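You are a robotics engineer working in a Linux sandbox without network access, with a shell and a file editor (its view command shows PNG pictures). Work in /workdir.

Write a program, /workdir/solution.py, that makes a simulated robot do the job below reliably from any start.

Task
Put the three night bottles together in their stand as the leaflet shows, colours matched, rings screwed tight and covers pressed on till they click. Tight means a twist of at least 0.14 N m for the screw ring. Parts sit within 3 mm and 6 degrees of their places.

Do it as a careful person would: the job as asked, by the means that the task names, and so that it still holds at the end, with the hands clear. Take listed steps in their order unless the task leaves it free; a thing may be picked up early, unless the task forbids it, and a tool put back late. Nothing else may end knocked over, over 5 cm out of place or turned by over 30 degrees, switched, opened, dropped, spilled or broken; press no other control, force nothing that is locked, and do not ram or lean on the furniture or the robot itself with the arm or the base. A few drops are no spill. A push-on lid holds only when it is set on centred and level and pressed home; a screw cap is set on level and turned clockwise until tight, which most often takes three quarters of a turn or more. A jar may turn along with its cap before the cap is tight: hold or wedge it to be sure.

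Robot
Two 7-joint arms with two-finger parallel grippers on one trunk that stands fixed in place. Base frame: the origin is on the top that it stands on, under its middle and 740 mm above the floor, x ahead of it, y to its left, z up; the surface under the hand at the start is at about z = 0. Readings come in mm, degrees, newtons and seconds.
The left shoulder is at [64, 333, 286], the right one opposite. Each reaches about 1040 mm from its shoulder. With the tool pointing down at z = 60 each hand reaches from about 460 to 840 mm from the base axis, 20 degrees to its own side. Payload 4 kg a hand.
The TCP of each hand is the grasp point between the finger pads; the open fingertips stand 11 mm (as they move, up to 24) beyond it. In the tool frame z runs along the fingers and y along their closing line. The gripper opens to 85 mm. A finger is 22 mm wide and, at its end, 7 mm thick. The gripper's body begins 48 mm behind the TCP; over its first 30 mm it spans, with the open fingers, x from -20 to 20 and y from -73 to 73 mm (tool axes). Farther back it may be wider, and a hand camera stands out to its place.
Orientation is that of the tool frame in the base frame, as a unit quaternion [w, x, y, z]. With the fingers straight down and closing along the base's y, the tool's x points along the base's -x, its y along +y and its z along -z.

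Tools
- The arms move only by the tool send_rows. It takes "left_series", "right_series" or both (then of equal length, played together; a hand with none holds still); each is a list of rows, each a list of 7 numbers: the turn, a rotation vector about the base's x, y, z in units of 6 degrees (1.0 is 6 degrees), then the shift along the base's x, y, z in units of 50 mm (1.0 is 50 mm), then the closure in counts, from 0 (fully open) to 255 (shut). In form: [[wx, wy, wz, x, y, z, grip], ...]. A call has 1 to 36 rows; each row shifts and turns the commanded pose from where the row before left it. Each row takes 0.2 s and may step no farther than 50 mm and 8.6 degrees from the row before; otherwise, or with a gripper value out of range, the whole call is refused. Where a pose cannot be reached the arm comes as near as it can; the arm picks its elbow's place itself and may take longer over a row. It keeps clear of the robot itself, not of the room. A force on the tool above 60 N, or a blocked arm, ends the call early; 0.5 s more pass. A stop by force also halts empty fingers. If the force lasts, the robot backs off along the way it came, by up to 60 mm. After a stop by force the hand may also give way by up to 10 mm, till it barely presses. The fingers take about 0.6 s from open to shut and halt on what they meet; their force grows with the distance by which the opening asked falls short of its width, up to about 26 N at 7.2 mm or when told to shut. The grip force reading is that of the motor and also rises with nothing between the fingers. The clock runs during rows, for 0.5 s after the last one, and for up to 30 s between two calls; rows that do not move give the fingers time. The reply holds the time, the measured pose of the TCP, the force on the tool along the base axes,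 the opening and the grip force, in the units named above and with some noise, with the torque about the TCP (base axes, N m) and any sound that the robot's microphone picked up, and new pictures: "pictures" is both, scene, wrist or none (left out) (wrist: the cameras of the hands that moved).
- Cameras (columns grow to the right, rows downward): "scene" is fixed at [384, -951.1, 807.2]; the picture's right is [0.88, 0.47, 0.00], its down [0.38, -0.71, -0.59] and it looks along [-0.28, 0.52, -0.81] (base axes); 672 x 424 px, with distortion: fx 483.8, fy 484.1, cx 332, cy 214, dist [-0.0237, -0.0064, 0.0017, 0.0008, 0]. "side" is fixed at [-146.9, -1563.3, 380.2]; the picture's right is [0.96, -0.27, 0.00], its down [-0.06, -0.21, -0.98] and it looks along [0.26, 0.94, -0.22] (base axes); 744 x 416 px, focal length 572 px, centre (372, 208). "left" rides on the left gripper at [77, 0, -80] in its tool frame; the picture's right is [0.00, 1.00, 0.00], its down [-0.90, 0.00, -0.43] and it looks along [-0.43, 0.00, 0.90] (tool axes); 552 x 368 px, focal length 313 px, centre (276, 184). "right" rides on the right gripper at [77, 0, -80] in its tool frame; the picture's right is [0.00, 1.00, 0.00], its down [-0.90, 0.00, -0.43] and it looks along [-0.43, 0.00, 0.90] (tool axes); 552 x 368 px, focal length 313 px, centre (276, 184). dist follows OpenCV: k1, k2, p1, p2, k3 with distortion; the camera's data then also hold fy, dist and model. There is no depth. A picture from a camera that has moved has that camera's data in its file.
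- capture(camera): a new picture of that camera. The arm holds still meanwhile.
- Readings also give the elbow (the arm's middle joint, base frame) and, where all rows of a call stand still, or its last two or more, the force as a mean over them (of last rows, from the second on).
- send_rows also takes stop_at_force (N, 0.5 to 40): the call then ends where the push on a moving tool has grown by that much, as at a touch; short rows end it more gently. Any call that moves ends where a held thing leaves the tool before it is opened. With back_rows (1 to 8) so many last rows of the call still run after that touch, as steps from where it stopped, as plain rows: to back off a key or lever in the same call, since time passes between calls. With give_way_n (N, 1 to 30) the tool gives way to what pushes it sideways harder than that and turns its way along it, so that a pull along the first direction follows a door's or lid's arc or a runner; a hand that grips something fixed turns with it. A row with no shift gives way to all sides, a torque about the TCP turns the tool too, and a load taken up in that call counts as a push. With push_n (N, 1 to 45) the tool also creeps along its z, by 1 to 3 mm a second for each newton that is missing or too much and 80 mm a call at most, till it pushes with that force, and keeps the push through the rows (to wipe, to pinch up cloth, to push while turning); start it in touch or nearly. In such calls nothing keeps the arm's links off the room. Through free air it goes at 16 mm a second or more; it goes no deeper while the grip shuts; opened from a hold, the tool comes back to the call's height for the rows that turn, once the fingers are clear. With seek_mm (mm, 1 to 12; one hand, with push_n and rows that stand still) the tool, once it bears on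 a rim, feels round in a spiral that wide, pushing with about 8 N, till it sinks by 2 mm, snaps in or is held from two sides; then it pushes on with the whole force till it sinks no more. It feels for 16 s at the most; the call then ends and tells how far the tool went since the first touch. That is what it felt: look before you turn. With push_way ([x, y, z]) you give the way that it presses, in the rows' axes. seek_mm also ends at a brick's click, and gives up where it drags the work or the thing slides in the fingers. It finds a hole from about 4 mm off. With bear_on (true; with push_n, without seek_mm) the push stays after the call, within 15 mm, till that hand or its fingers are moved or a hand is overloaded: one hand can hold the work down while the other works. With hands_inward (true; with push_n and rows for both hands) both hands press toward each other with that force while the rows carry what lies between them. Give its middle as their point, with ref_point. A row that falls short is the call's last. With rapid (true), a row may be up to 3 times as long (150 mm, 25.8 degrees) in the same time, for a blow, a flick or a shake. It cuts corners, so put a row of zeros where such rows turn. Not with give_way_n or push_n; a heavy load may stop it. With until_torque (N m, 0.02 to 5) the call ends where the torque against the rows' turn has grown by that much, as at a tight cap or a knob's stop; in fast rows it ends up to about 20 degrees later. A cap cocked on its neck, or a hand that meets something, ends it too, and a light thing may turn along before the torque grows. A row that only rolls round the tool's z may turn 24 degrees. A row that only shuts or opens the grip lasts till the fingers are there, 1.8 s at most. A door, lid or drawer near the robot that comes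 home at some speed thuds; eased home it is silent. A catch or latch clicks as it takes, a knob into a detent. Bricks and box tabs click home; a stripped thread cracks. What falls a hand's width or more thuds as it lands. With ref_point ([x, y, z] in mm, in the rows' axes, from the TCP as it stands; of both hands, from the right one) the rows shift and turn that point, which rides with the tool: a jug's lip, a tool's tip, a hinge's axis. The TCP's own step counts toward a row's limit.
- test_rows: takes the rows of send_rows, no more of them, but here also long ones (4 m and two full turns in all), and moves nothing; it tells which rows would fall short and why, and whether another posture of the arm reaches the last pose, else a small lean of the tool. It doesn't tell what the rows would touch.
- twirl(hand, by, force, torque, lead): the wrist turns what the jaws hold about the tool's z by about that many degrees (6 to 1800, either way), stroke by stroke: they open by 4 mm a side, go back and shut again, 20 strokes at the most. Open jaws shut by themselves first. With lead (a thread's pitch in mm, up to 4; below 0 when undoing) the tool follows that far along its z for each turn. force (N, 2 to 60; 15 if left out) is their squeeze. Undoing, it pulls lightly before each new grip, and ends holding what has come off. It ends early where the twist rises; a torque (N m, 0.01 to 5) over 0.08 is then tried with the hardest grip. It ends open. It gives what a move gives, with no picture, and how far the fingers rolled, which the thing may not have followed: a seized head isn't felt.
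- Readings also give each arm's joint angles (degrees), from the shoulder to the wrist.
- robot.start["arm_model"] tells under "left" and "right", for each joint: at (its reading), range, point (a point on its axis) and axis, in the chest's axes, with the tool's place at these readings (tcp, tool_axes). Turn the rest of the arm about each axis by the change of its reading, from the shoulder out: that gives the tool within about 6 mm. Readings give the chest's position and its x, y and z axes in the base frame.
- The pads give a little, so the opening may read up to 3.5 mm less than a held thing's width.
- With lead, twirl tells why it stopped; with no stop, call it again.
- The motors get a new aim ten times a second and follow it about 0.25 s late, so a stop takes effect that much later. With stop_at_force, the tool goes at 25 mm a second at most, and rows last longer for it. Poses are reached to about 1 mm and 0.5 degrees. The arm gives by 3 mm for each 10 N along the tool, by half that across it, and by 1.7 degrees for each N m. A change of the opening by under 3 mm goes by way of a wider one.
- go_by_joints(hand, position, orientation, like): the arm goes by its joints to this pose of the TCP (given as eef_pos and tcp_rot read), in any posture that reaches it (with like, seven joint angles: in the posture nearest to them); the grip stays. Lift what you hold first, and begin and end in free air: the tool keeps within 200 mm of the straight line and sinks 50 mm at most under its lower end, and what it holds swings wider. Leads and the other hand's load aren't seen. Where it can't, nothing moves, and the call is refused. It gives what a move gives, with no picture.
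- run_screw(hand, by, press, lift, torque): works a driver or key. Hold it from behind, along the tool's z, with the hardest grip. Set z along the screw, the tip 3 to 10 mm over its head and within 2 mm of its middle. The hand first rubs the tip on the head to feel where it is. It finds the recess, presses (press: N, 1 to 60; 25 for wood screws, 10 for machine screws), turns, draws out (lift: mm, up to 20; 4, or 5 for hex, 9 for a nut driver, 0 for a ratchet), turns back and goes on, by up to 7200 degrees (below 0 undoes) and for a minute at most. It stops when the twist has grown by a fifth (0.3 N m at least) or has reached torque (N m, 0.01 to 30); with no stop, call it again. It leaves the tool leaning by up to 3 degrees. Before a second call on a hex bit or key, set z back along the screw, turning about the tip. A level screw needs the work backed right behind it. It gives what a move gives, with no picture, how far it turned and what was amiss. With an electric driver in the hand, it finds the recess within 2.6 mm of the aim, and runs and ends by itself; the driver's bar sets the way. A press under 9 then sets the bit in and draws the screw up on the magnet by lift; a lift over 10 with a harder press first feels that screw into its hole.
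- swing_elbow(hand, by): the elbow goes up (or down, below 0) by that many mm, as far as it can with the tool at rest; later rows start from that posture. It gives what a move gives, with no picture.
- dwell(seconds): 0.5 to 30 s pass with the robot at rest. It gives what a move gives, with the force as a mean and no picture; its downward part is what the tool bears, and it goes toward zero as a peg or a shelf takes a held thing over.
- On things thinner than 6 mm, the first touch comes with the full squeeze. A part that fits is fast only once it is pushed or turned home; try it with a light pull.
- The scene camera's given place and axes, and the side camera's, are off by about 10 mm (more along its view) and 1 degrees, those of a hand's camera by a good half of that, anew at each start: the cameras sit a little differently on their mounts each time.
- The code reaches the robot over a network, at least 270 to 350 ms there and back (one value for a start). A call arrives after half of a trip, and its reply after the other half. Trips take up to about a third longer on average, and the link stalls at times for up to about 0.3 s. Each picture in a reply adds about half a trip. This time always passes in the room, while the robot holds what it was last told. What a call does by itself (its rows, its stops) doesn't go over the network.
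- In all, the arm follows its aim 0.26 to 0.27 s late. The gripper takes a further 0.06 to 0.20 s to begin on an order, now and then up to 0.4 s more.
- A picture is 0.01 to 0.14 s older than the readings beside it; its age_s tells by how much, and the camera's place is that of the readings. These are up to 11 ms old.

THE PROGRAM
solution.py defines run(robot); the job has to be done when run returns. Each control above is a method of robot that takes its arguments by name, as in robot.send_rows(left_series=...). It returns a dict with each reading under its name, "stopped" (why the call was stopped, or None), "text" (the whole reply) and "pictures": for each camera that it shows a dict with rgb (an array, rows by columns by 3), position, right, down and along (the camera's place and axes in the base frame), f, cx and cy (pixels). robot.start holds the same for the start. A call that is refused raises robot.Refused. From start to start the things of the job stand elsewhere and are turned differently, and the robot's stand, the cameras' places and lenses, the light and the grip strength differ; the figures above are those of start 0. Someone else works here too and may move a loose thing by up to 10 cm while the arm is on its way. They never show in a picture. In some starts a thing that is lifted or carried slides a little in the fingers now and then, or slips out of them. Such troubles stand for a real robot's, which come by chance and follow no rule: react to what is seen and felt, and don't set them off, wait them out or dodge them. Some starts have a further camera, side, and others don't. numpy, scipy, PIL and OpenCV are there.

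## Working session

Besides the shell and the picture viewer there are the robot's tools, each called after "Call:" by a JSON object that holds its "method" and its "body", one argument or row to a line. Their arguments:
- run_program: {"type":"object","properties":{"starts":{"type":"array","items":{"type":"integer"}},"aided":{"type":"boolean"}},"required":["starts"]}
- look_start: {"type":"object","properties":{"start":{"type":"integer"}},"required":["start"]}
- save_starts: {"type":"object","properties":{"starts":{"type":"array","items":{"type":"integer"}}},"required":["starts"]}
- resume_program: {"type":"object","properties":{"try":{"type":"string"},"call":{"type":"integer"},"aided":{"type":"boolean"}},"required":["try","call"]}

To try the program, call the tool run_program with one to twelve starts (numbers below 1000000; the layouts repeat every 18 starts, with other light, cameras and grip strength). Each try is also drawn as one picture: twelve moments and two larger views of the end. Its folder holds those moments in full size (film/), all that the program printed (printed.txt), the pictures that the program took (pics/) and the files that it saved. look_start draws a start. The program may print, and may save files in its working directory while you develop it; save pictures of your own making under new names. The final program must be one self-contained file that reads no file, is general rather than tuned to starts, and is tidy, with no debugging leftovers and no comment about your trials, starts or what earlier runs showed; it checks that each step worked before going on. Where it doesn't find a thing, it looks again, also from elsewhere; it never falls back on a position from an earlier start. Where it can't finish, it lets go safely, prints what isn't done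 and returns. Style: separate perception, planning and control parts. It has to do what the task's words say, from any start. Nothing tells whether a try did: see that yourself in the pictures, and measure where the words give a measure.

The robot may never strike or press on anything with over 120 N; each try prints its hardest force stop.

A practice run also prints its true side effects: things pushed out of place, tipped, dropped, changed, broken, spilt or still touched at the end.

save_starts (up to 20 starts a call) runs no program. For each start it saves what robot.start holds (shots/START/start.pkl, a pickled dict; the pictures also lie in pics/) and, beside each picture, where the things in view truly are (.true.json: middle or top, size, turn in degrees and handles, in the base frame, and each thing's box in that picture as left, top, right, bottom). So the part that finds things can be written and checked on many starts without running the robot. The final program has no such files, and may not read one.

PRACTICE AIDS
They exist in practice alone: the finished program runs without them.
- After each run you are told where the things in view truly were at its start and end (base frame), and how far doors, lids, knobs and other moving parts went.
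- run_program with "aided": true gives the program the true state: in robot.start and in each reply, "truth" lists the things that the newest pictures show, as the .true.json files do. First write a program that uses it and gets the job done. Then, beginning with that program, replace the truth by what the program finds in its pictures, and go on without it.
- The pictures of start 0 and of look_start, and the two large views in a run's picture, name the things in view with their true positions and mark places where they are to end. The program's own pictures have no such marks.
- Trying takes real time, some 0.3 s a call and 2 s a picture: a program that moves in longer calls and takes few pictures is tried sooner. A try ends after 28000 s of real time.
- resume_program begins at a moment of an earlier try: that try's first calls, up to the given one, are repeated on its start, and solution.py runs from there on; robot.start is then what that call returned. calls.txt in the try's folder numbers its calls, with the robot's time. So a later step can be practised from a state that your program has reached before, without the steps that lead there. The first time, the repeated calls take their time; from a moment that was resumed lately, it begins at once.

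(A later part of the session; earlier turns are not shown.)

Call:
{"method": "run_program", "body": {
  "starts": [0,1,2,5,7,8,11,13],
  "aided": true
}}

```text
start 0: the program ran to its end; ended at 782 s after 351 calls; force stops 0; side effects: none; picture: runs/020_start0/film.png
truly, at the start (base frame, mm): bottle stand middle [185.0, -344.0, 16.0], turned -98.0 degrees; night bottle middle [170.0, -54.0, 57.0], turned -90.0 degrees; vent tube middle [261.0, 23.0, 55.0], turned -90.0 degrees; silicone teat middle [122.0, -556.0, 23.0], turned -90.0 degrees; night bottle middle [170.0, -130.0, 57.0], turned -90.0 degrees; vent tube middle [262.0, -53.0, 55.0], turned -90.0 degrees; silicone teat middle [122.0, -632.0, 23.0], turned -90.0 degrees; night bottle middle [169.0, 22.0, 57.0], turned -90.0 degrees; vent tube middle [262.0, -129.0, 55.0], turned -90.0 degrees; silicone teat middle [121.0, -708.0, 23.0], turned -90.0 degrees; screw ring middle [196.0, -708.0, 14.0], turned 90.0 degrees; teat cover middle [272.0, -632.0, 28.0], turned 90.0 degrees; screw ring middle [197.0, -556.0, 14.0], turned 90.0 degrees; teat cover middle [271.0, -708.0, 28.0], turned 90.0 degrees; screw ring middle [197.0, -632.0, 14.0], turned 90.0 degrees; teat cover middle [272.0, -556.0, 28.0], turned 90.0 degrees
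truly, at the end (base frame, mm): bottle stand middle [185.0, -345.0, 16.0], turned -98.0 degrees; night bottle middle [197.0, -257.0, 61.0], turned -135.0 degrees; vent tube middle [174.0, -433.0, 82.0], turned 161.0 degrees; silicone teat middle [197.0, -257.0, 135.0], turned 3.0 degrees; night bottle middle [186.0, -345.0, 61.0], turned -163.0 degrees; vent tube middle [186.0, -344.0, 82.0], turned -156.0 degrees; silicone teat middle [186.0, -344.0, 135.0], turned -24.0 degrees; night bottle middle [174.0, -432.0, 61.0], turned 149.0 degrees; vent tube middle [197.0, -257.0, 82.0], turned -110.0 degrees; silicone teat middle [174.0, -433.0, 135.0], turned -62.0 degrees; screw ring middle [197.0, -257.0, 112.0], turned 57.0 degrees; teat cover middle [197.0, -257.0, 137.0], turned 172.0 degrees; screw ring middle [186.0, -345.0, 112.0], turned 17.0 degrees; teat cover middle [186.0, -345.0, 137.0], turned 144.0 degrees; screw ring middle [174.0, -432.0, 112.0], turned -19.0 degrees; teat cover middle [174.0, -432.0, 137.0], turned 95.0 degrees
sim 782 calls 352 real 1472 MB 273

start 1: the program ran to its end; ended at 2375 s after 936 calls; force stops 0; side effects: none; picture: runs/020_start1/film.png
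truly, at the start (base frame, mm): bottle stand middle [182.0, -341.0, 16.0], turned -89.0 degrees; night bottle middle [156.0, -42.0, 57.0], turned -93.0 degrees; vent tube middle [252.0, 28.0, 55.0], turned -93.0 degrees; silicone teat middle [110.0, -557.0, 23.0], turned -88.0 degrees; night bottle middle [151.0, -118.0, 57.0], turned -93.0 degrees; vent tube middle [247.0, -48.0, 55.0], turned -93.0 degrees; silicone teat middle [112.0, -633.0, 23.0], turned -88.0 degrees; night bottle middle [160.0, 33.0, 57.0], turned -93.0 degrees; vent tube middle [243.0, -124.0, 55.0], turned -93.0 degrees; silicone teat middle [114.0, -709.0, 23.0], turned -88.0 degrees; screw ring middle [189.0, -706.0, 14.0], turned 92.0 degrees; teat cover middle [262.0, -628.0, 28.0], turned 92.0 degrees; screw ring middle [185.0, -555.0, 14.0], turned 92.0 degrees; teat cover middle [264.0, -704.0, 28.0], turned 92.0 degrees; screw ring middle [187.0, -631.0, 14.0], turned 92.0 degrees; teat cover middle [260.0, -552.0, 28.0], turned 92.0 degrees
truly, at the end (base frame, mm): bottle stand middle [182.0, -341.0, 16.0], turned -89.0 degrees; night bottle middle [180.0, -253.0, 61.0], turned -137.0 degrees; vent tube middle [184.0, -429.0, 82.0], turned 159.0 degrees; silicone teat middle [180.0, -253.0, 135.0], turned 14.0 degrees; night bottle middle [182.0, -340.0, 61.0], turned -166.0 degrees; vent tube middle [181.0, -340.0, 82.0], turned -153.0 degrees; silicone teat middle [181.0, -339.0, 135.0], turned -16.0 degrees; night bottle middle [184.0, -429.0, 61.0], turned 149.0 degrees; vent tube middle [180.0, -253.0, 82.0], turned -116.0 degrees; silicone teat middle [184.0, -429.0, 135.0], turned -52.0 degrees; screw ring middle [180.0, -253.0, 112.0], turned 65.0 degrees; teat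 cover middle [180.0, -253.0, 137.0], turned -179.0 degrees; screw ring middle [181.0, -339.0, 120.0], turned 116.0 degrees; teat cover middle [264.0, -704.0, 28.0], turned 92.0 degrees; screw ring middle [184.0, -429.0, 112.0], turned -19.0 degrees; teat cover middle [184.0, -429.0, 137.0], turned 102.0 degrees
Trouble with the ring for the red well: it doesn't sit right in its place.
Trouble with the ring for the red well: it is nowhere to be seen.
Trouble with the ring for the red well: it is nowhere to be seen.
Trouble with the ring for the red well: it is nowhere to be seen.
Trouble with the ring for the red well: it is nowhere to be seen.
Trouble with the ring for the red well: it is nowhere to be seen.
Trouble with the ring for the red well: it is nowhere to be seen.
Trouble with the cover for the yellow well: it doesn't sit right in its place.
Trouble with the cover for the yellow well: it is nowhere to be seen.
Trouble with the cover for the yellow well: it is nowhere to be seen.
Trouble with the cover for the yellow well: it is nowhere to be seen.
Trouble with the cover for the yellow well: it is nowhere to be seen.
Trouble with the cover for the yellow well: it is nowhere to be seen.
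Trouble with the cover for the yellow well: it is nowhere to be seen.
Not done: the red bottle, as its ring could not be fitted: it is nowhere to be seen.
Not done: the yellow bottle, as its cover could not be fitted: it is nowhere to be seen.
sim 2375 calls 937 real 3396 MB 448

start 2: the program ran to its end; ended at 783 s after 356 calls; force stops 0; side effects: none; picture: runs/020_start2/film.png
truly, at the start (base frame, mm): bottle stand middle [191.0, -341.0, 16.0], turned -100.0 degrees; night bottle middle [173.0, -49.0, 57.0], turned -89.0 degrees; vent tube middle [263.0, 28.0, 55.0], turned -89.0 degrees; silicone teat middle [126.0, -553.0, 23.0], turned -89.0 degrees; night bottle middle [174.0, -125.0, 57.0], turned -89.0 degrees; vent tube middle [265.0, -48.0, 55.0], turned -89.0 degrees; silicone teat middle [128.0, -629.0, 23.0], turned -89.0 degrees; night bottle middle [171.0, 27.0, 57.0], turned -89.0 degrees; vent tube middle [266.0, -124.0, 55.0], turned -89.0 degrees; silicone teat middle [130.0, -705.0, 23.0], turned -89.0 degrees; screw ring middle [205.0, -704.0, 14.0], turned 91.0 degrees; teat cover middle [278.0, -626.0, 28.0], turned 91.0 degrees; screw ring middle [201.0, -552.0, 14.0], turned 91.0 degrees; teat cover middle [280.0, -702.0, 28.0], turned 91.0 degrees; screw ring middle [203.0, -628.0, 14.0], turned 91.0 degrees; teat cover middle [276.0, -550.0, 28.0], turned 91.0 degrees
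truly, at the end (base frame, mm): bottle stand middle [191.0, -341.0, 16.0], turned -100.0 degrees; night bottle middle [206.0, -253.0, 61.0], turned -136.0 degrees; vent tube middle [176.0, -428.0, 82.0], turned 160.0 degrees; silicone teat middle [206.0, -254.0, 135.0], turned 1.0 degrees; night bottle middle [191.0, -341.0, 61.0], turned -163.0 degrees; vent tube middle [192.0, -341.0, 82.0], turned -161.0 degrees; silicone teat middle [191.0, -341.0, 135.0], turned -28.0 degrees; night bottle middle [176.0, -428.0, 61.0], turned 145.0 degrees; vent tube middle [206.0, -254.0, 82.0], turned -118.0 degrees; silicone teat middle [176.0, -428.0, 135.0], turned -60.0 degrees; screw ring middle [206.0, -253.0, 112.0], turned 57.0 degrees; teat cover middle [206.0, -253.0, 137.0], turned 175.0 degrees; screw ring middle [191.0, -341.0, 112.0], turned 17.0 degrees; teat cover middle [191.0, -341.0, 137.0], turned 145.0 degrees; screw ring middle [176.0, -428.0, 112.0], turned -26.0 degrees; teat cover middle [176.0, -428.0, 137.0], turned 97.0 degrees
sim 783 calls 357 real 1459 MB 273

start 5: the program ran to its end; ended at 851 s after 370 calls; force stops 0; side effects: none; picture: runs/020_start5/film.png
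truly, at the start (base frame, mm): bottle stand middle [190.0, -327.0, 16.0], turned -91.0 degrees; night bottle middle [168.0, -18.0, 57.0], turned -91.0 degrees; vent tube middle [261.0, 57.0, 55.0], turned -91.0 degrees; silicone teat middle [82.0, -549.0, 23.0], turned -88.0 degrees; night bottle middle [167.0, -94.0, 57.0], turned -91.0 degrees; vent tube middle [260.0, -19.0, 55.0], turned -91.0 degrees; silicone teat middle [85.0, -625.0, 23.0], turned -88.0 degrees; night bottle middle [169.0, 58.0, 57.0], turned -91.0 degrees; vent tube middle [259.0, -95.0, 55.0], turned -91.0 degrees; silicone teat middle [88.0, -701.0, 23.0], turned -88.0 degrees; screw ring middle [163.0, -698.0, 14.0], turned 92.0 degrees; teat cover middle [235.0, -619.0, 28.0], turned 92.0 degrees; screw ring middle [157.0, -546.0, 14.0], turned 92.0 degrees; teat cover middle [238.0, -694.0, 28.0], turned 92.0 degrees; screw ring middle [160.0, -622.0, 14.0], turned 92.0 degrees; teat cover middle [232.0, -543.0, 28.0], turned 92.0 degrees
truly, at the end (base frame, mm): bottle stand middle [190.0, -326.0, 16.0], turned -92.0 degrees; night bottle middle [193.0, -238.0, 61.0], turned -135.0 degrees; vent tube middle [189.0, -414.0, 82.0], turned 166.0 degrees; silicone teat middle [194.0, -239.0, 135.0], turned 23.0 degrees; night bottle middle [190.0, -326.0, 61.0], turned -163.0 degrees; vent tube middle [191.0, -326.0, 82.0], turned -156.0 degrees; silicone teat middle [191.0, -326.0, 135.0], turned -10.0 degrees; night bottle middle [188.0, -414.0, 61.0], turned 152.0 degrees; vent tube middle [194.0, -238.0, 82.0], turned -110.0 degrees; silicone teat middle [188.0, -414.0, 135.0], turned -47.0 degrees; screw ring middle [193.0, -238.0, 112.0], turned 67.0 degrees; teat cover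 middle [193.0, -238.0, 137.0], turned -165.0 degrees; screw ring middle [190.0, -326.0, 112.0], turned 20.0 degrees; teat cover middle [190.0, -326.0, 137.0], turned 160.0 degrees; screw ring middle [188.0, -414.0, 112.0], turned -18.0 degrees; teat cover middle [188.0, -414.0, 137.0], turned 110.0 degrees
Trouble with the cover for the yellow well: it is no longer where it was.
sim 851 calls 371 real 1568 MB 279

start 7: the program ran to its end; ended at 1215 s after 509 calls; force stops 0; side effects: none; picture: runs/020_start7/film.png
truly, at the start (base frame, mm): bottle stand middle [161.0, 156.0, 16.0], turned -87.0 degrees; night bottle middle [174.0, 504.0, 57.0], turned -94.0 degrees; vent tube middle [270.0, 574.0, 55.0], turned -94.0 degrees; silicone teat middle [107.0, -47.0, 23.0], turned -90.0 degrees; night bottle middle [169.0, 428.0, 57.0], turned -94.0 degrees; vent tube middle [265.0, 498.0, 55.0], turned -94.0 degrees; silicone teat middle [107.0, -123.0, 23.0], turned -90.0 degrees; night bottle middle [179.0, 580.0, 57.0], turned -94.0 degrees; vent tube middle [260.0, 422.0, 55.0], turned -94.0 degrees; silicone teat middle [106.0, -199.0, 23.0], turned -90.0 degrees; screw ring middle [181.0, -199.0, 14.0], turned 90.0 degrees; teat cover middle [257.0, -124.0, 28.0], turned 90.0 degrees; screw ring middle [182.0, -47.0, 14.0], turned 90.0 degrees; teat cover middle [256.0, -200.0, 28.0], turned 90.0 degrees; screw ring middle [182.0, -123.0, 14.0], turned 90.0 degrees; teat cover middle [257.0, -48.0, 28.0], turned 90.0 degrees
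truly, at the end (base frame, mm): bottle stand middle [161.0, 155.0, 16.0], turned -87.0 degrees; night bottle middle [156.0, 242.0, 61.0], turned 162.0 degrees; vent tube middle [166.0, 66.0, 82.0], turned 152.0 degrees; silicone teat middle [156.0, 242.0, 135.0], turned -74.0 degrees; night bottle middle [161.0, 155.0, 61.0], turned 157.0 degrees; vent tube middle [160.0, 155.0, 82.0], turned 157.0 degrees; silicone teat middle [160.0, 155.0, 135.0], turned -86.0 degrees; night bottle middle [166.0, 67.0, 61.0], turned 134.0 degrees; vent tube middle [156.0, 242.0, 82.0], turned -167.0 degrees; silicone teat middle [105.0, -200.0, 23.0], turned -90.0 degrees; screw ring middle [156.0, 242.0, 112.0], turned -14.0 degrees; teat cover middle [156.0, 242.0, 137.0], turned 114.0 degrees; screw ring middle [161.0, 155.0, 112.0], turned -38.0 degrees; teat cover middle [161.0, 155.0, 137.0], turned 128.0 degrees; screw ring middle [181.0, -124.0, 14.0], turned 90.0 degrees; teat cover middle [256.0, -49.0, 28.0], turned 90.0 degrees
Trouble with the teat for the purple well: stopped in row 5 (left hand): the arm was blocked (arm near the other arm).
Trouble with the teat for the purple well: the fingers closed to 0 mm.
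Trouble with the teat for the purple well: the fingers closed to 0 mm.
Trouble with the teat for the purple well: the fingers closed to 0 mm.
Trouble with the teat for the purple well: the fingers closed to 0 mm.
Trouble with the teat for the purple well: the fingers closed to 0 mm.
Trouble with the teat for the purple well: the fingers closed to 0 mm.
Trouble with the cover for the red well: it doesn't go down into its place.
Not done: the purple bottle, as its teat could not be fitted: the fingers closed to 0 mm.
sim 1215 calls 510 real 1986 MB 296

start 8: the program ran to its end; ended at 803 s after 352 calls; force stops 0; side effects: none; picture: runs/020_start8/film.png
truly, at the start (base frame, mm): bottle stand middle [194.0, -317.0, 16.0], turned -91.0 degrees; night bottle middle [149.0, -30.0, 57.0], turned -88.0 degrees; vent tube middle [238.0, 49.0, 55.0], turned -88.0 degrees; silicone teat middle [68.0, -578.0, 23.0], turned -77.0 degrees; night bottle middle [151.0, -106.0, 57.0], turned -88.0 degrees; vent tube middle [241.0, -27.0, 55.0], turned -88.0 degrees; silicone teat middle [85.0, -652.0, 23.0], turned -77.0 degrees; night bottle middle [146.0, 46.0, 57.0], turned -88.0 degrees; vent tube middle [243.0, -103.0, 55.0], turned -88.0 degrees; silicone teat middle [102.0, -726.0, 23.0], turned -77.0 degrees; screw ring middle [175.0, -709.0, 14.0], turned 103.0 degrees; teat cover middle [231.0, -618.0, 28.0], turned 103.0 degrees; screw ring middle [141.0, -561.0, 14.0], turned 103.0 degrees; teat cover middle [248.0, -692.0, 28.0], turned 103.0 degrees; screw ring middle [158.0, -635.0, 14.0], turned 103.0 degrees; teat cover middle [214.0, -544.0, 28.0], turned 103.0 degrees
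truly, at the end (base frame, mm): bottle stand middle [194.0, -317.0, 16.0], turned -91.0 degrees; night bottle middle [197.0, -229.0, 61.0], turned -136.0 degrees; vent tube middle [193.0, -405.0, 82.0], turned 167.0 degrees; silicone teat middle [197.0, -229.0, 135.0], turned 40.0 degrees; night bottle middle [195.0, -317.0, 61.0], turned -157.0 degrees; vent tube middle [195.0, -317.0, 82.0], turned -151.0 degrees; silicone teat middle [195.0, -317.0, 135.0], turned 4.0 degrees; night bottle middle [193.0, -405.0, 61.0], turned 154.0 degrees; vent tube middle [197.0, -229.0, 82.0], turned -114.0 degrees; silicone teat middle [193.0, -405.0, 135.0], turned -34.0 degrees; screw ring middle [197.0, -229.0, 112.0], turned 142.0 degrees; teat cover middle [197.0, -229.0, 137.0], turned -160.0 degrees; screw ring middle [195.0, -317.0, 112.0], turned 125.0 degrees; teat cover middle [195.0, -317.0, 137.0], turned 170.0 degrees; screw ring middle [193.0, -405.0, 112.0], turned 80.0 degrees; teat cover middle [193.0, -405.0, 137.0], turned 128.0 degrees
sim 803 calls 353 real 1482 MB 273

start 11: the program ran to its end; ended at 1100 s after 466 calls; force stops 0; side effects: none; picture: runs/020_start11/film.png
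truly, at the start (base frame, mm): bottle stand middle [195.0, -343.0, 16.0], turned -78.0 degrees; night bottle middle [175.0, 4.0, 57.0], turned -89.0 degrees; vent tube middle [266.0, 82.0, 55.0], turned -89.0 degrees; silicone teat middle [77.0, -562.0, 23.0], turned -87.0 degrees; night bottle middle [177.0, -72.0, 57.0], turned -89.0 degrees; vent tube middle [267.0, 6.0, 55.0], turned -89.0 degrees; silicone teat middle [81.0, -638.0, 23.0], turned -87.0 degrees; night bottle middle [174.0, 80.0, 57.0], turned -89.0 degrees; vent tube middle [269.0, -70.0, 55.0], turned -89.0 degrees; silicone teat middle [84.0, -714.0, 23.0], turned -87.0 degrees; screw ring middle [159.0, -710.0, 14.0], turned 93.0 degrees; teat cover middle [231.0, -631.0, 28.0], turned 93.0 degrees; screw ring middle [152.0, -558.0, 14.0], turned 93.0 degrees; teat cover middle [234.0, -707.0, 28.0], turned 93.0 degrees; screw ring middle [156.0, -634.0, 14.0], turned 93.0 degrees; teat cover middle [227.0, -555.0, 28.0], turned 93.0 degrees
truly, at the end (base frame, mm): bottle stand middle [195.0, -342.0, 16.0], turned -78.0 degrees; night bottle middle [176.0, -256.0, 61.0], turned -142.0 degrees; vent tube middle [214.0, -429.0, 82.0], turned 167.0 degrees; silicone teat middle [176.0, -256.0, 135.0], turned 16.0 degrees; night bottle middle [195.0, -342.0, 61.0], turned -168.0 degrees; vent tube middle [195.0, -342.0, 82.0], turned -160.0 degrees; silicone teat middle [195.0, -342.0, 135.0], turned -13.0 degrees; night bottle middle [214.0, -429.0, 61.0], turned 161.0 degrees; vent tube middle [177.0, -256.0, 82.0], turned -124.0 degrees; silicone teat middle [214.0, -428.0, 135.0], turned -42.0 degrees; screw ring middle [176.0, -256.0, 112.0], turned 137.0 degrees; teat cover middle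 [176.0, -256.0, 137.0], turned -176.0 degrees; screw ring middle [195.0, -342.0, 112.0], turned 21.0 degrees; teat cover middle [195.0, -342.0, 137.0], turned 154.0 degrees; screw ring middle [214.0, -429.0, 112.0], turned 86.0 degrees; teat cover middle [214.0, -429.0, 137.0], turned 116.0 degrees
Trouble with the cover for the yellow well: it doesn't sit right in its place.
Trouble with the cover for the yellow well: there is no free way for the arm.
Trouble with the cover for the yellow well: there is no free way for the arm.
Trouble with the cover for the yellow well: there is no free way for the arm.
Trouble with the cover for the yellow well: there is no free way for the arm.
Trouble with the cover for the yellow well: there is no free way for the arm.
Trouble with the cover for the yellow well: there is no free way for the arm.
Not done: the yellow bottle, as its cover could not be fitted: there is no free way for the arm.
sim 1100 calls 467 real 1871 MB 288

start 13: the program ran to its end; ended at 879 s after 383 calls; force stops 0; side effects: none; picture: runs/020_start13/film.png
truly, at the start (base frame, mm): bottle stand middle [177.0, -323.0, 16.0], turned -88.0 degrees; night bottle middle [165.0, -34.0, 57.0], turned -90.0 degrees; vent tube middle [258.0, 41.0, 55.0], turned -90.0 degrees; silicone teat middle [85.0, -566.0, 23.0], turned -87.0 degrees; night bottle middle [165.0, -110.0, 57.0], turned -90.0 degrees; vent tube middle [257.0, -35.0, 55.0], turned -90.0 degrees; silicone teat middle [90.0, -642.0, 23.0], turned -87.0 degrees; night bottle middle [166.0, 42.0, 57.0], turned -90.0 degrees; vent tube middle [257.0, -111.0, 55.0], turned -90.0 degrees; silicone teat middle [94.0, -718.0, 23.0], turned -87.0 degrees; screw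 ring middle [169.0, -713.0, 14.0], turned 93.0 degrees; teat cover middle [239.0, -633.0, 28.0], turned 93.0 degrees; screw ring middle [160.0, -562.0, 14.0], turned 93.0 degrees; teat cover middle [244.0, -709.0, 28.0], turned 93.0 degrees; screw ring middle [164.0, -638.0, 14.0], turned 93.0 degrees; teat cover middle [235.0, -557.0, 28.0], turned 93.0 degrees
truly, at the end (base frame, mm): bottle stand middle [178.0, -324.0, 16.0], turned -87.0 degrees; night bottle middle [174.0, -236.0, 61.0], turned -128.0 degrees; vent tube middle [183.0, -412.0, 82.0], turned 166.0 degrees; silicone teat middle [173.0, -237.0, 135.0], turned 31.0 degrees; night bottle middle [178.0, -324.0, 61.0], turned -168.0 degrees; vent tube middle [179.0, -324.0, 82.0], turned -153.0 degrees; silicone teat middle [179.0, -324.0, 135.0], turned -11.0 degrees; night bottle middle [182.0, -412.0, 61.0], turned 154.0 degrees; vent tube middle [173.0, -236.0, 82.0], turned -111.0 degrees; silicone teat middle [183.0, -412.0, 135.0], turned -45.0 degrees; screw ring middle [174.0, -236.0, 112.0], turned 139.0 degrees; teat cover middle [174.0, -236.0, 137.0], turned -164.0 degrees; screw ring middle [178.0, -324.0, 112.0], turned 19.0 degrees; teat cover middle [178.0, -324.0, 137.0], turned 160.0 degrees; screw ring middle [182.0, -412.0, 112.0], turned -16.0 degrees; teat cover middle [182.0, -412.0, 137.0], turned 111.0 degrees
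Trouble with the ring for the yellow well: it is no longer where it was.
sim 879 calls 384 real 1575 MB 273
```

```bash
cd /workdir; cat > tr.sh <<'E'
#!/bin/bash
# tr.sh run pattern before after : compact trace around the first match
n=$(grep -n -m${5:-1} -- "$2" runs/$1/trace.txt | tail -1 | cut -d: -f1)
sed -n "$((n-$3>0?n-$3:1)),$((n+$4))p" runs/$1/trace.txt | sed -e 's/stopped in row/STOP/; s/the force on the tool changed by as much as.*|\?/force/; s/ q3=[-0-9.]*//; s/{.stop_at_force.: \([0-9.]*\)}/sf\1/; s/\/[0-9]*\]/]/' | grep -v "${6:-^$}" | cut -c1-170
E
chmod +x tr.sh; echo START1; ./tr.sh 020_start1 TROUBLE 22 0; echo; ./tr.sh 020_start1 "cover yellow" 0 45 1 "survey\|pic "; echo START11;  ./tr.sh 020_start11 TROUBLE 17 45 1 "survey send\|survey go\|pic "
```

```text
START1
238 [518s] pick send  p=[184.5, -555.2, 29.7] F=[0.4, 0.1, -0.4] w=49.3  
239 [520s] pick send  p=[183.9, -552.7, 44.3] F=[0.0, 0.6, 0.1] w=49.3  
240 [524s] hover send  p=[181.5, -340.4, 185.2] F=[-1.5, 0.6, -0.4] w=49.3  
241 pic measure_held
   # follow sup=0.71 d=[0.2 0.6 0.1] turn=0.3
   # measure_held [ 5.4 -0.6 13.6] err=[-0.3  0.7  0.2] tilt=0.3/0
   # measure_goal [ 181.  -339.4  106.6]
242 [528s] hover send sf4.0 p=[181.2, -340.4, 155.6] F=[-0.4, 0.0, 0.1] w=49.3  
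243 pic measure_held
   # follow sup=0.68 d=[ 0.1 -0.  -0. ] turn=0.1
   # measure_held [ 5.5 -0.6 13.6] err=[-0.8  0.1  0.4] tilt=0.2/0
   # measure_goal [ 180.8 -339.3  106.6]
244 [531s] lower send sf4.0 p=[182.1, -339.6, 144.9] F=[-0.3, 1.0, -0.5] w=49.3  
245 [533s] lower send sf4.0 p=[182.2, -339.7, 136.2] F=[-0.5, -0.5, -0.2] w=49.3 STOP 4 (right hand): force
246 pic measure_held
   # follow sup=0.53 d=[ 0.1  0.  -0.1] turn=3.1
   # measure_held [ 5.1 -0.6 13.9] err=[-0.2  0.5 -0. ] tilt=3.3/3
   # lower True dz=4.8
247 [536s] place send {'push_n': 8.0} p=[182.1, -339.5, 134.9] F=[0.7, 0.1, 6.9] w=49.3  
248 [538s] place send  p=[182.7, -340.7, 191.3] F=[0.9, -0.2, -0.5] w=60.9  
249 pic confirm
   # follow sup=0.71 d=[1.1 0.3 3.7] turn=5.8
   # TROUBLE confirm it doesn't sit right in its place

   # ===== cover yellow
   # plan_grasp direct=True low=9 az=-54 lean=25 slant=25
576 [1431s] look_closely send  p=[263.8, -627.5, 179.0] F=[-0.1, 0.2, 0.1] w=60.9  
578 [1433s] look_closely send  p=[262.5, -629.1, 87.7] F=[0.1, 0.2, 0.5] w=60.9  
   # pin_down 0.78 (array([ 261.4, -628. ,   28.2]), 2)
   # examine True yellow cover err=[-1.   0.5 -0.3] tilt=0.0/0
580 [1438s] pick send sf5.0 p=[261.3, -628.8, 45.0] F=[0.6, -0.7, 0.4] w=60.9  
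581 [1439s] pick send sf5.0 p=[261.4, -626.6, 36.3] F=[-0.7, -0.4, 0.0] w=60.9  
582 [1441s] pick send  p=[261.4, -626.8, 36.2] F=[-0.6, 0.8, -0.7] w=49.4  
583 [1442s] pick send  p=[261.6, -627.0, 52.4] F=[0.0, -0.5, -0.5] w=49.4  
584 [1449s] hover send  p=[179.3, -252.1, 199.0] F=[0.2, 0.2, 0.3] w=49.4  
   # follow sup=0.66 d=[-0.3  0.6  1.1] turn=0.4
   # measure_held [ 3.6 -0.8  6.4] err=[-0.8  0.2  0. ] tilt=0.5/1
   # measure_goal [ 178.8 -252.1  114. ]
586 [1452s] hover send sf4.0 p=[178.3, -253.0, 170.6] F=[0.5, 0.4, -0.1] w=49.4  
   # follow sup=0.61 d=[-0. -0. -0.] turn=0.3
   # measure_held [ 3.7 -0.8  6.4] err=[-0.4  0.2  0. ] tilt=0.2/0
   # measure_goal [ 178.8 -252.2  114. ]
588 [1455s] lower send sf4.0 p=[177.9, -252.9, 158.4] F=[-0.1, 0.3, -0.2] w=49.4  
589 [1457s] lower send sf4.0 p=[179.6, -254.1, 145.7] F=[-0.4, 0.8, -1.1] w=49.4 STOP 5 (right hand): force
   # lower True dz=0.9
590 [1459s] place send  p=[179.9, -253.2, 201.1] F=[-0.6, -0.8, 0.5] w=61.2  
   # follow sup=0.53 d=[ 2.7  1.4 -0.4] turn=11.9
   # TROUBLE confirm it doesn't sit right in its place
592 [1461s] empty_hand send  p=[179.7, -253.3, 200.9] F=[0.2, -0.1, 0.2] w=61.2  
605 [1493s] hunt send  p=[212.1, -307.8, 297.4] F=[0.5, -0.4, -0.1] w=61.2  
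606 [1494s] hunt send  p=[208.6, -309.7, 296.2] F=[0.2, 0.0, 0.2] w=61.2  
608 [1499s] hunt send  p=[223.8, -216.5, 294.1] F=[0.7, -0.7, 0.8] w=61.2  
START11
298 [705s] pick send  p=[232.0, -629.3, 51.9] F=[-0.2, -0.2, -0.3] w=49.3  
299 [712s] hover send  p=[177.0, -254.1, 199.4] F=[-0.1, -0.9, -0.7] w=49.3  
   # follow sup=0.55 d=[-0.6  1.3  0.5] turn=0.6
   # measure_held [ 4.2 -1.5  6.9] err=[-0.1  0.7 -0.2] tilt=0.5/1
   # measure_goal [ 175.6 -254.9  114. ]
301 [715s] hover send sf4.0 p=[175.3, -257.1, 170.9] F=[0.4, -0.7, -0.1] w=49.3  
   # follow sup=0.51 d=[-0. -0.  0.] turn=0.4
   # measure_held [ 4.3 -1.5  6.8] err=[-0.5  1.1 -0.2] tilt=0.4/1
   # measure_goal [ 175.8 -255.   114. ]
303 [718s] lower send sf4.0 p=[175.6, -256.8, 158.2] F=[0.5, -0.1, -0.3] w=49.3  
304 [720s] lower send sf4.0 p=[175.6, -256.4, 145.9] F=[0.6, -0.4, -0.9] w=49.3 STOP 4 (right hand): force
   # lower True dz=0.4
305 [722s] place send  p=[175.4, -256.6, 201.4] F=[-0.7, -0.1, -0.1] w=60.6  
   # follow sup=0.44 d=[ 2.5  1.5 -0.3] turn=8.4
   # TROUBLE confirm it doesn't sit right in its place
307 [724s] empty_hand send  p=[175.5, -256.6, 201.1] F=[0.7, 0.4, 0.4] w=60.6  
320 [759s] hunt send  p=[125.1, -204.5, 168.2] F=[0.4, 0.2, 0.2] w=60.6  
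322 [764s] hunt send  p=[56.8, -138.5, 169.1] F=[0.9, 0.7, 0.8] w=60.6  
   # TROUBLE hunt there is no free way for the arm
324 [766s] empty_hand send  p=[56.8, -138.6, 169.1] F=[0.4, 0.5, 0.6] w=60.6  
337 [801s] hunt send  p=[120.5, -199.5, 163.3] F=[-0.2, -0.4, 0.7] w=60.6  
339 [806s] hunt send  p=[48.0, -136.7, 163.3] F=[-0.7, 0.4, 0.5] w=60.6  
   # TROUBLE hunt there is no free way for the arm
341 [808s] empty_hand send  p=[48.0, -136.8, 163.4] F=[-0.7, 0.2, -1.0] w=60.6  
```

```bash
cd /workdir && echo START7; ./tr.sh 020_start7 TROUBLE 6 62 1 "survey send\|survey go\|pic "; ./tr.sh 020_start7 "cover red" 0 85 1 "survey send\|survey go\|pic \|follow\|hover send"
```

```text
START7
165 [385s] pick send sf5.0 p=[104.5, -200.4, 256.2] F=[0.0, 0.3, 0.0] w=41.1  left hand out of reach, approached as far as the arm can: row 2 (row 2: the arm would meet t
166 [386s] pick send sf5.0 p=[104.4, -200.4, 256.3] F=[0.5, -0.4, -0.3] w=41.1  left hand out of reach, approached as far as the arm can: row 1 (row 1: the arm would meet
167 [387s] pick send sf5.0 p=[104.4, -200.4, 256.3] F=[0.0, 0.2, 0.2] w=41.1  left hand out of reach, approached as far as the arm can: row 1 (row 1: the arm would meet t
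168 [388s] pick send  p=[104.4, -200.4, 256.3] F=[0.1, -0.6, -0.2] w=0.3  
169 [390s] pick send  p=[105.2, -199.1, 341.1] F=[0.7, 0.2, 0.3] w=0.3  left hand out of reach, approached as far as the arm can: row 5 (row 5: joint 6 at its end (1 is a
170 [392s] pick send  p=[103.2, -198.6, 267.8] F=[0.1, 0.0, -1.4] w=41.0 STOP 5 (left hand): the arm was blocked (arm near the other arm); stops so far: 1
   # TROUBLE pick STOP 5 (left hand): the arm was blocked (arm near the other arm)
171 [393s] empty_hand send  p=[103.1, -198.9, 269.1] F=[-0.3, 0.6, 0.4] w=41.0  stops so far: 1
   # hunt []
   # survey missing [] leaflet [array([ 422.5, -279.5,    0. ]), array([382.5, 175.4,   0. ])] spots 66 shift [-3.1 -2.4 -6.1]
   # plan_grasp direct=True low=3.2 az=-36 lean=25 slant=25
184 [441s] look_closely send  p=[106.4, -200.3, 254.3] F=[-0.6, 0.1, 0.2] w=41.0  left hand out of reach, approached as far as the arm can: row 29 (row 29: the arm would 
185 [442s] look_closely send  p=[106.7, -200.1, 253.1] F=[0.6, 0.4, 0.5] w=41.0  left hand out of reach, approached as far as the arm can: row 1 (row 1: the arm would mee
187 [443s] look_closely send  p=[106.7, -200.2, 253.2] F=[0.6, 0.7, 0.3] w=41.0  left hand out of reach, approached as far as the arm can: row 1 (row 1: the arm would mee
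   # pin_down 0.81 (array([ 105.7, -200.2,   23.9]), 1)
   # examine True teat err=[-0.7 -0.9  0.1] tilt=0.0/0
189 [445s] pick send sf5.0 p=[106.7, -200.1, 253.1] F=[0.0, 0.0, -0.4] w=41.0  left hand out of reach, approached as far as the arm can: row 1 (row 1: the arm would meet 
190 [446s] pick send sf5.0 p=[106.7, -200.2, 253.1] F=[0.0, -0.9, 0.3] w=41.0  left hand out of reach, approached as far as the arm can: row 1 (row 1: the arm would meet 
191 [447s] pick send sf5.0 p=[106.7, -200.1, 253.1] F=[-0.4, 0.2, 0.1] w=41.0  left hand out of reach, approached as far as the arm can: row 1 (row 1: the arm would meet 
192 [449s] pick send  p=[106.7, -200.1, 253.1] F=[-0.3, 0.7, 0.0] w=0.2  stops so far: 1
193 [451s] pick send  p=[108.9, -199.9, 339.2] F=[1.4, -0.6, -0.7] w=0.2  left hand out of reach, approached as far as the arm can: row 5 (row 5: joint 6 at its end (1 is
194 [454s] pick send  p=[105.0, -201.1, 88.8] F=[-0.6, 0.1, 0.4] w=40.8  stops so far: 1
   # TROUBLE pick the fingers closed to 0 mm
195 [455s] empty_hand send  p=[105.0, -200.7, 88.5] F=[-0.4, 0.5, -0.5] w=40.8  stops so far: 1
   # hunt []
   # survey missing [] leaflet [array([ 422.5, -279.5,    0. ]), array([382.5, 175.4,   0. ])] spots 69 shift [-3.1 -2.4 -6.1]
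   # plan_grasp direct=True low=3.2 az=-36 lean=25 slant=25
208 [501s] look_closely send  p=[103.6, -198.6, 255.4] F=[0.6, 0.0, -0.1] w=40.8  left hand out of reach, approached as far as the arm can: row 29 (row 29: the arm would 
209 [502s] look_closely send  p=[103.8, -198.6, 255.8] F=[0.2, -0.4, 0.2] w=40.8  left hand out of reach, approached as far as the arm can: row 1 (row 1: the arm would me
211 [504s] look_closely send  p=[103.8, -198.6, 255.7] F=[0.0, 0.7, -0.7] w=40.8  left hand out of reach, approached as far as the arm can: row 1 (row 1: the arm would me
   # pin_down 0.00 None
   # examine True teat err=[-0.8 -0.6 -0.1] tilt=0.0/0
213 [506s] pick send sf5.0 p=[103.6, -198.8, 254.4] F=[-0.6, -0.4, 0.0] w=40.8  left hand out of reach, approached as far as the arm can: row 2 (row 2: the arm would meet
214 [507s] pick send sf5.0 p=[103.6, -198.8, 254.5] F=[-0.5, 0.5, 0.8] w=40.8  left hand out of reach, approached as far as the arm can: row 1 (row 1: the arm would meet 
215 [508s] pick send sf5.0 p=[103.6, -198.8, 254.5] F=[-0.8, 0.9, 0.3] w=40.8  left hand out of reach, approached as far as the arm can: row 1 (row 1: the arm would meet 
216 [509s] pick send  p=[103.6, -198.8, 254.5] F=[0.4, 0.0, -0.8] w=0.0  stops so far: 1
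217 [511s] pick send  p=[103.6, -198.5, 342.1] F=[0.4, 0.1, -0.1] w=0.0  left hand out of reach, approached as far as the arm can: row 5 (row 5: joint 6 at its end (1 is 
218 [514s] pick send  p=[105.4, -199.4, 83.9] F=[-0.6, -0.6, -1.1] w=40.8  stops so far: 1
   # TROUBLE pick the fingers closed to 0 mm
219 [515s] empty_hand send  p=[106.0, -199.4, 85.6] F=[0.3, -0.1, -0.3] w=40.8  stops so far: 1
   # ===== cover red
   # plan_grasp direct=True low=9 az=-72 lean=25 slant=25
431 [1057s] look_closely send  p=[258.2, -200.1, 180.4] F=[-0.5, -0.1, -0.7] w=61.0  stops so far: 1
433 [1059s] look_closely send  p=[256.5, -200.2, 91.8] F=[0.4, -0.1, 0.4] w=61.0  stops so far: 1
   # pin_down 0.71 (array([ 255. , -201.8,   27.9]), 1)
   # examine True red cover err=[-0.1 -1.5 -0.2] tilt=0.0/0
435 [1063s] pick send sf5.0 p=[256.1, -202.1, 45.9] F=[-0.3, -0.9, 0.4] w=61.0  stops so far: 1
436 [1065s] pick send sf5.0 p=[254.3, -202.4, 36.8] F=[0.1, -0.3, -0.2] w=61.0  stops so far: 1
437 [1067s] pick send  p=[254.3, -202.5, 36.9] F=[-0.3, 0.5, 1.0] w=48.0  stops so far: 1
438 [1068s] pick send  p=[254.3, -202.5, 52.0] F=[1.0, 0.4, 0.7] w=48.0  stops so far: 1
   # measure_held [2.4 0.9 8.3] err=[-0.3 -1.2  0.5] tilt=0.4/0
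   # measure_goal [160.3 153.8 114. ]
   # measure_held [2.4 1.  8.4] err=[-0.  -1.3  0.7] tilt=0.2/1
   # measure_goal [160.5 153.6 114. ]
443 [1081s] lower send sf4.0 p=[161.8, 153.1, 158.6] F=[0.4, -0.3, -0.3] w=48.0  stops so far: 1
444 [1082s] lower send sf4.0 p=[161.9, 153.3, 151.3] F=[0.4, 0.1, 0.5] w=48.0 STOP 4 (left hand): force
   # measure_held [3.  0.9 8. ] err=[ 0.1 -2.1  0.8] tilt=0.9/1
446 [1085s] lower send  p=[162.8, 152.4, 178.5] F=[0.6, -0.5, -0.8] w=48.0  stops so far: 1
   # lower False dz=32.4
   # measure_held [2.4 1.  8.4] err=[-0.4 -0.5 -0.1] tilt=0.5/1
   # measure_goal [160.4 153.7 114. ]
   # measure_held [2.4 1.  8.4] err=[ 0.3 -0.8  0.2] tilt=0.5/1
   # measure_goal [160.9 153.3 114. ]
451 [1093s] lower send sf4.0 p=[162.0, 152.9, 159.3] F=[0.9, 0.4, 0.4] w=48.0  stops so far: 1
452 [1095s] lower send sf4.0 p=[161.6, 152.7, 151.8] F=[-0.2, -0.2, 0.6] w=48.0 STOP 4 (left hand): force
   # measure_held [2.9 0.9 8.1] err=[-0.  -1.7  0.1] tilt=1.0/1
454 [1097s] lower send  p=[162.6, 151.8, 177.7] F=[-0.5, -0.7, -0.2] w=48.0  stops so far: 1
   # lower False dz=31.6
   # measure_held [2.3 1.  8.5] err=[ 0.1 -1.6  0.3] tilt=0.8/2
   # measure_goal [160.7 153.4 114. ]
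   # measure_held [2.4 1.  8.4] err=[-0.  -1.6 -0.1] tilt=0.7/1
   # measure_goal [160.7 153.3 114. ]
459 [1105s] lower send sf4.0 p=[163.2, 153.4, 159.0] F=[0.0, 0.6, -0.5] w=48.0  stops so far: 1
460 [1107s] lower send sf4.0 p=[162.0, 152.8, 152.1] F=[-0.2, 0.0, 1.0] w=48.0 STOP 4 (left hand): force
   # measure_held [2.7 0.9 8.1] err=[-0.3 -1.8  0.2] tilt=0.3/1
462 [1109s] lower send  p=[162.5, 152.5, 177.7] F=[0.1, -0.1, 0.2] w=48.0  stops so far: 1
   # lower False dz=31.6
   # measure_held [2.4 1.  8.4] err=[-0.5 -1.5 -0.1] tilt=0.5/0
   # measure_goal [160.5 153.6 114. ]
   # measure_held [2.4 1.  8.4] err=[-0.1 -1.   0.3] tilt=0.8/1
   # measure_goal [160.8 153.7 114. ]
467 [1118s] lower send sf4.0 p=[163.0, 152.6, 157.9] F=[0.3, -0.1, 0.8] w=48.0  stops so far: 1
468 [1119s] lower send sf4.0 p=[161.6, 153.0, 151.5] F=[-0.5, 0.5, 1.8] w=48.0 STOP 4 (left hand): force
   # measure_held [3.  0.9 8. ] err=[ 0.3 -1.4  0.9] tilt=0.8/1
470 [1122s] lower send  p=[162.2, 152.9, 178.1] F=[-0.9, 0.5, 0.1] w=48.0  stops so far: 1
   # lower False dz=32.0
   # TROUBLE place it doesn't go down into its place
471 [1127s] empty_hand send  p=[296.9, 306.4, 63.8] F=[-0.2, -0.2, 0.0] w=48.0  stops so far: 1
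472 [1130s] empty_hand send sf3.0 p=[296.1, 306.3, 33.4] F=[-0.4, 0.2, 0.5] w=48.0 STOP 9 (left hand): force
473 [1132s] empty_hand send  p=[308.5, 306.5, 91.1] F=[1.1, -0.6, -0.5] w=73.0  stops so far: 1
474 [1133s] empty_hand send  p=[308.0, 306.6, 90.7] F=[-1.3, 0.0, -0.5] w=73.0  stops so far: 1
```

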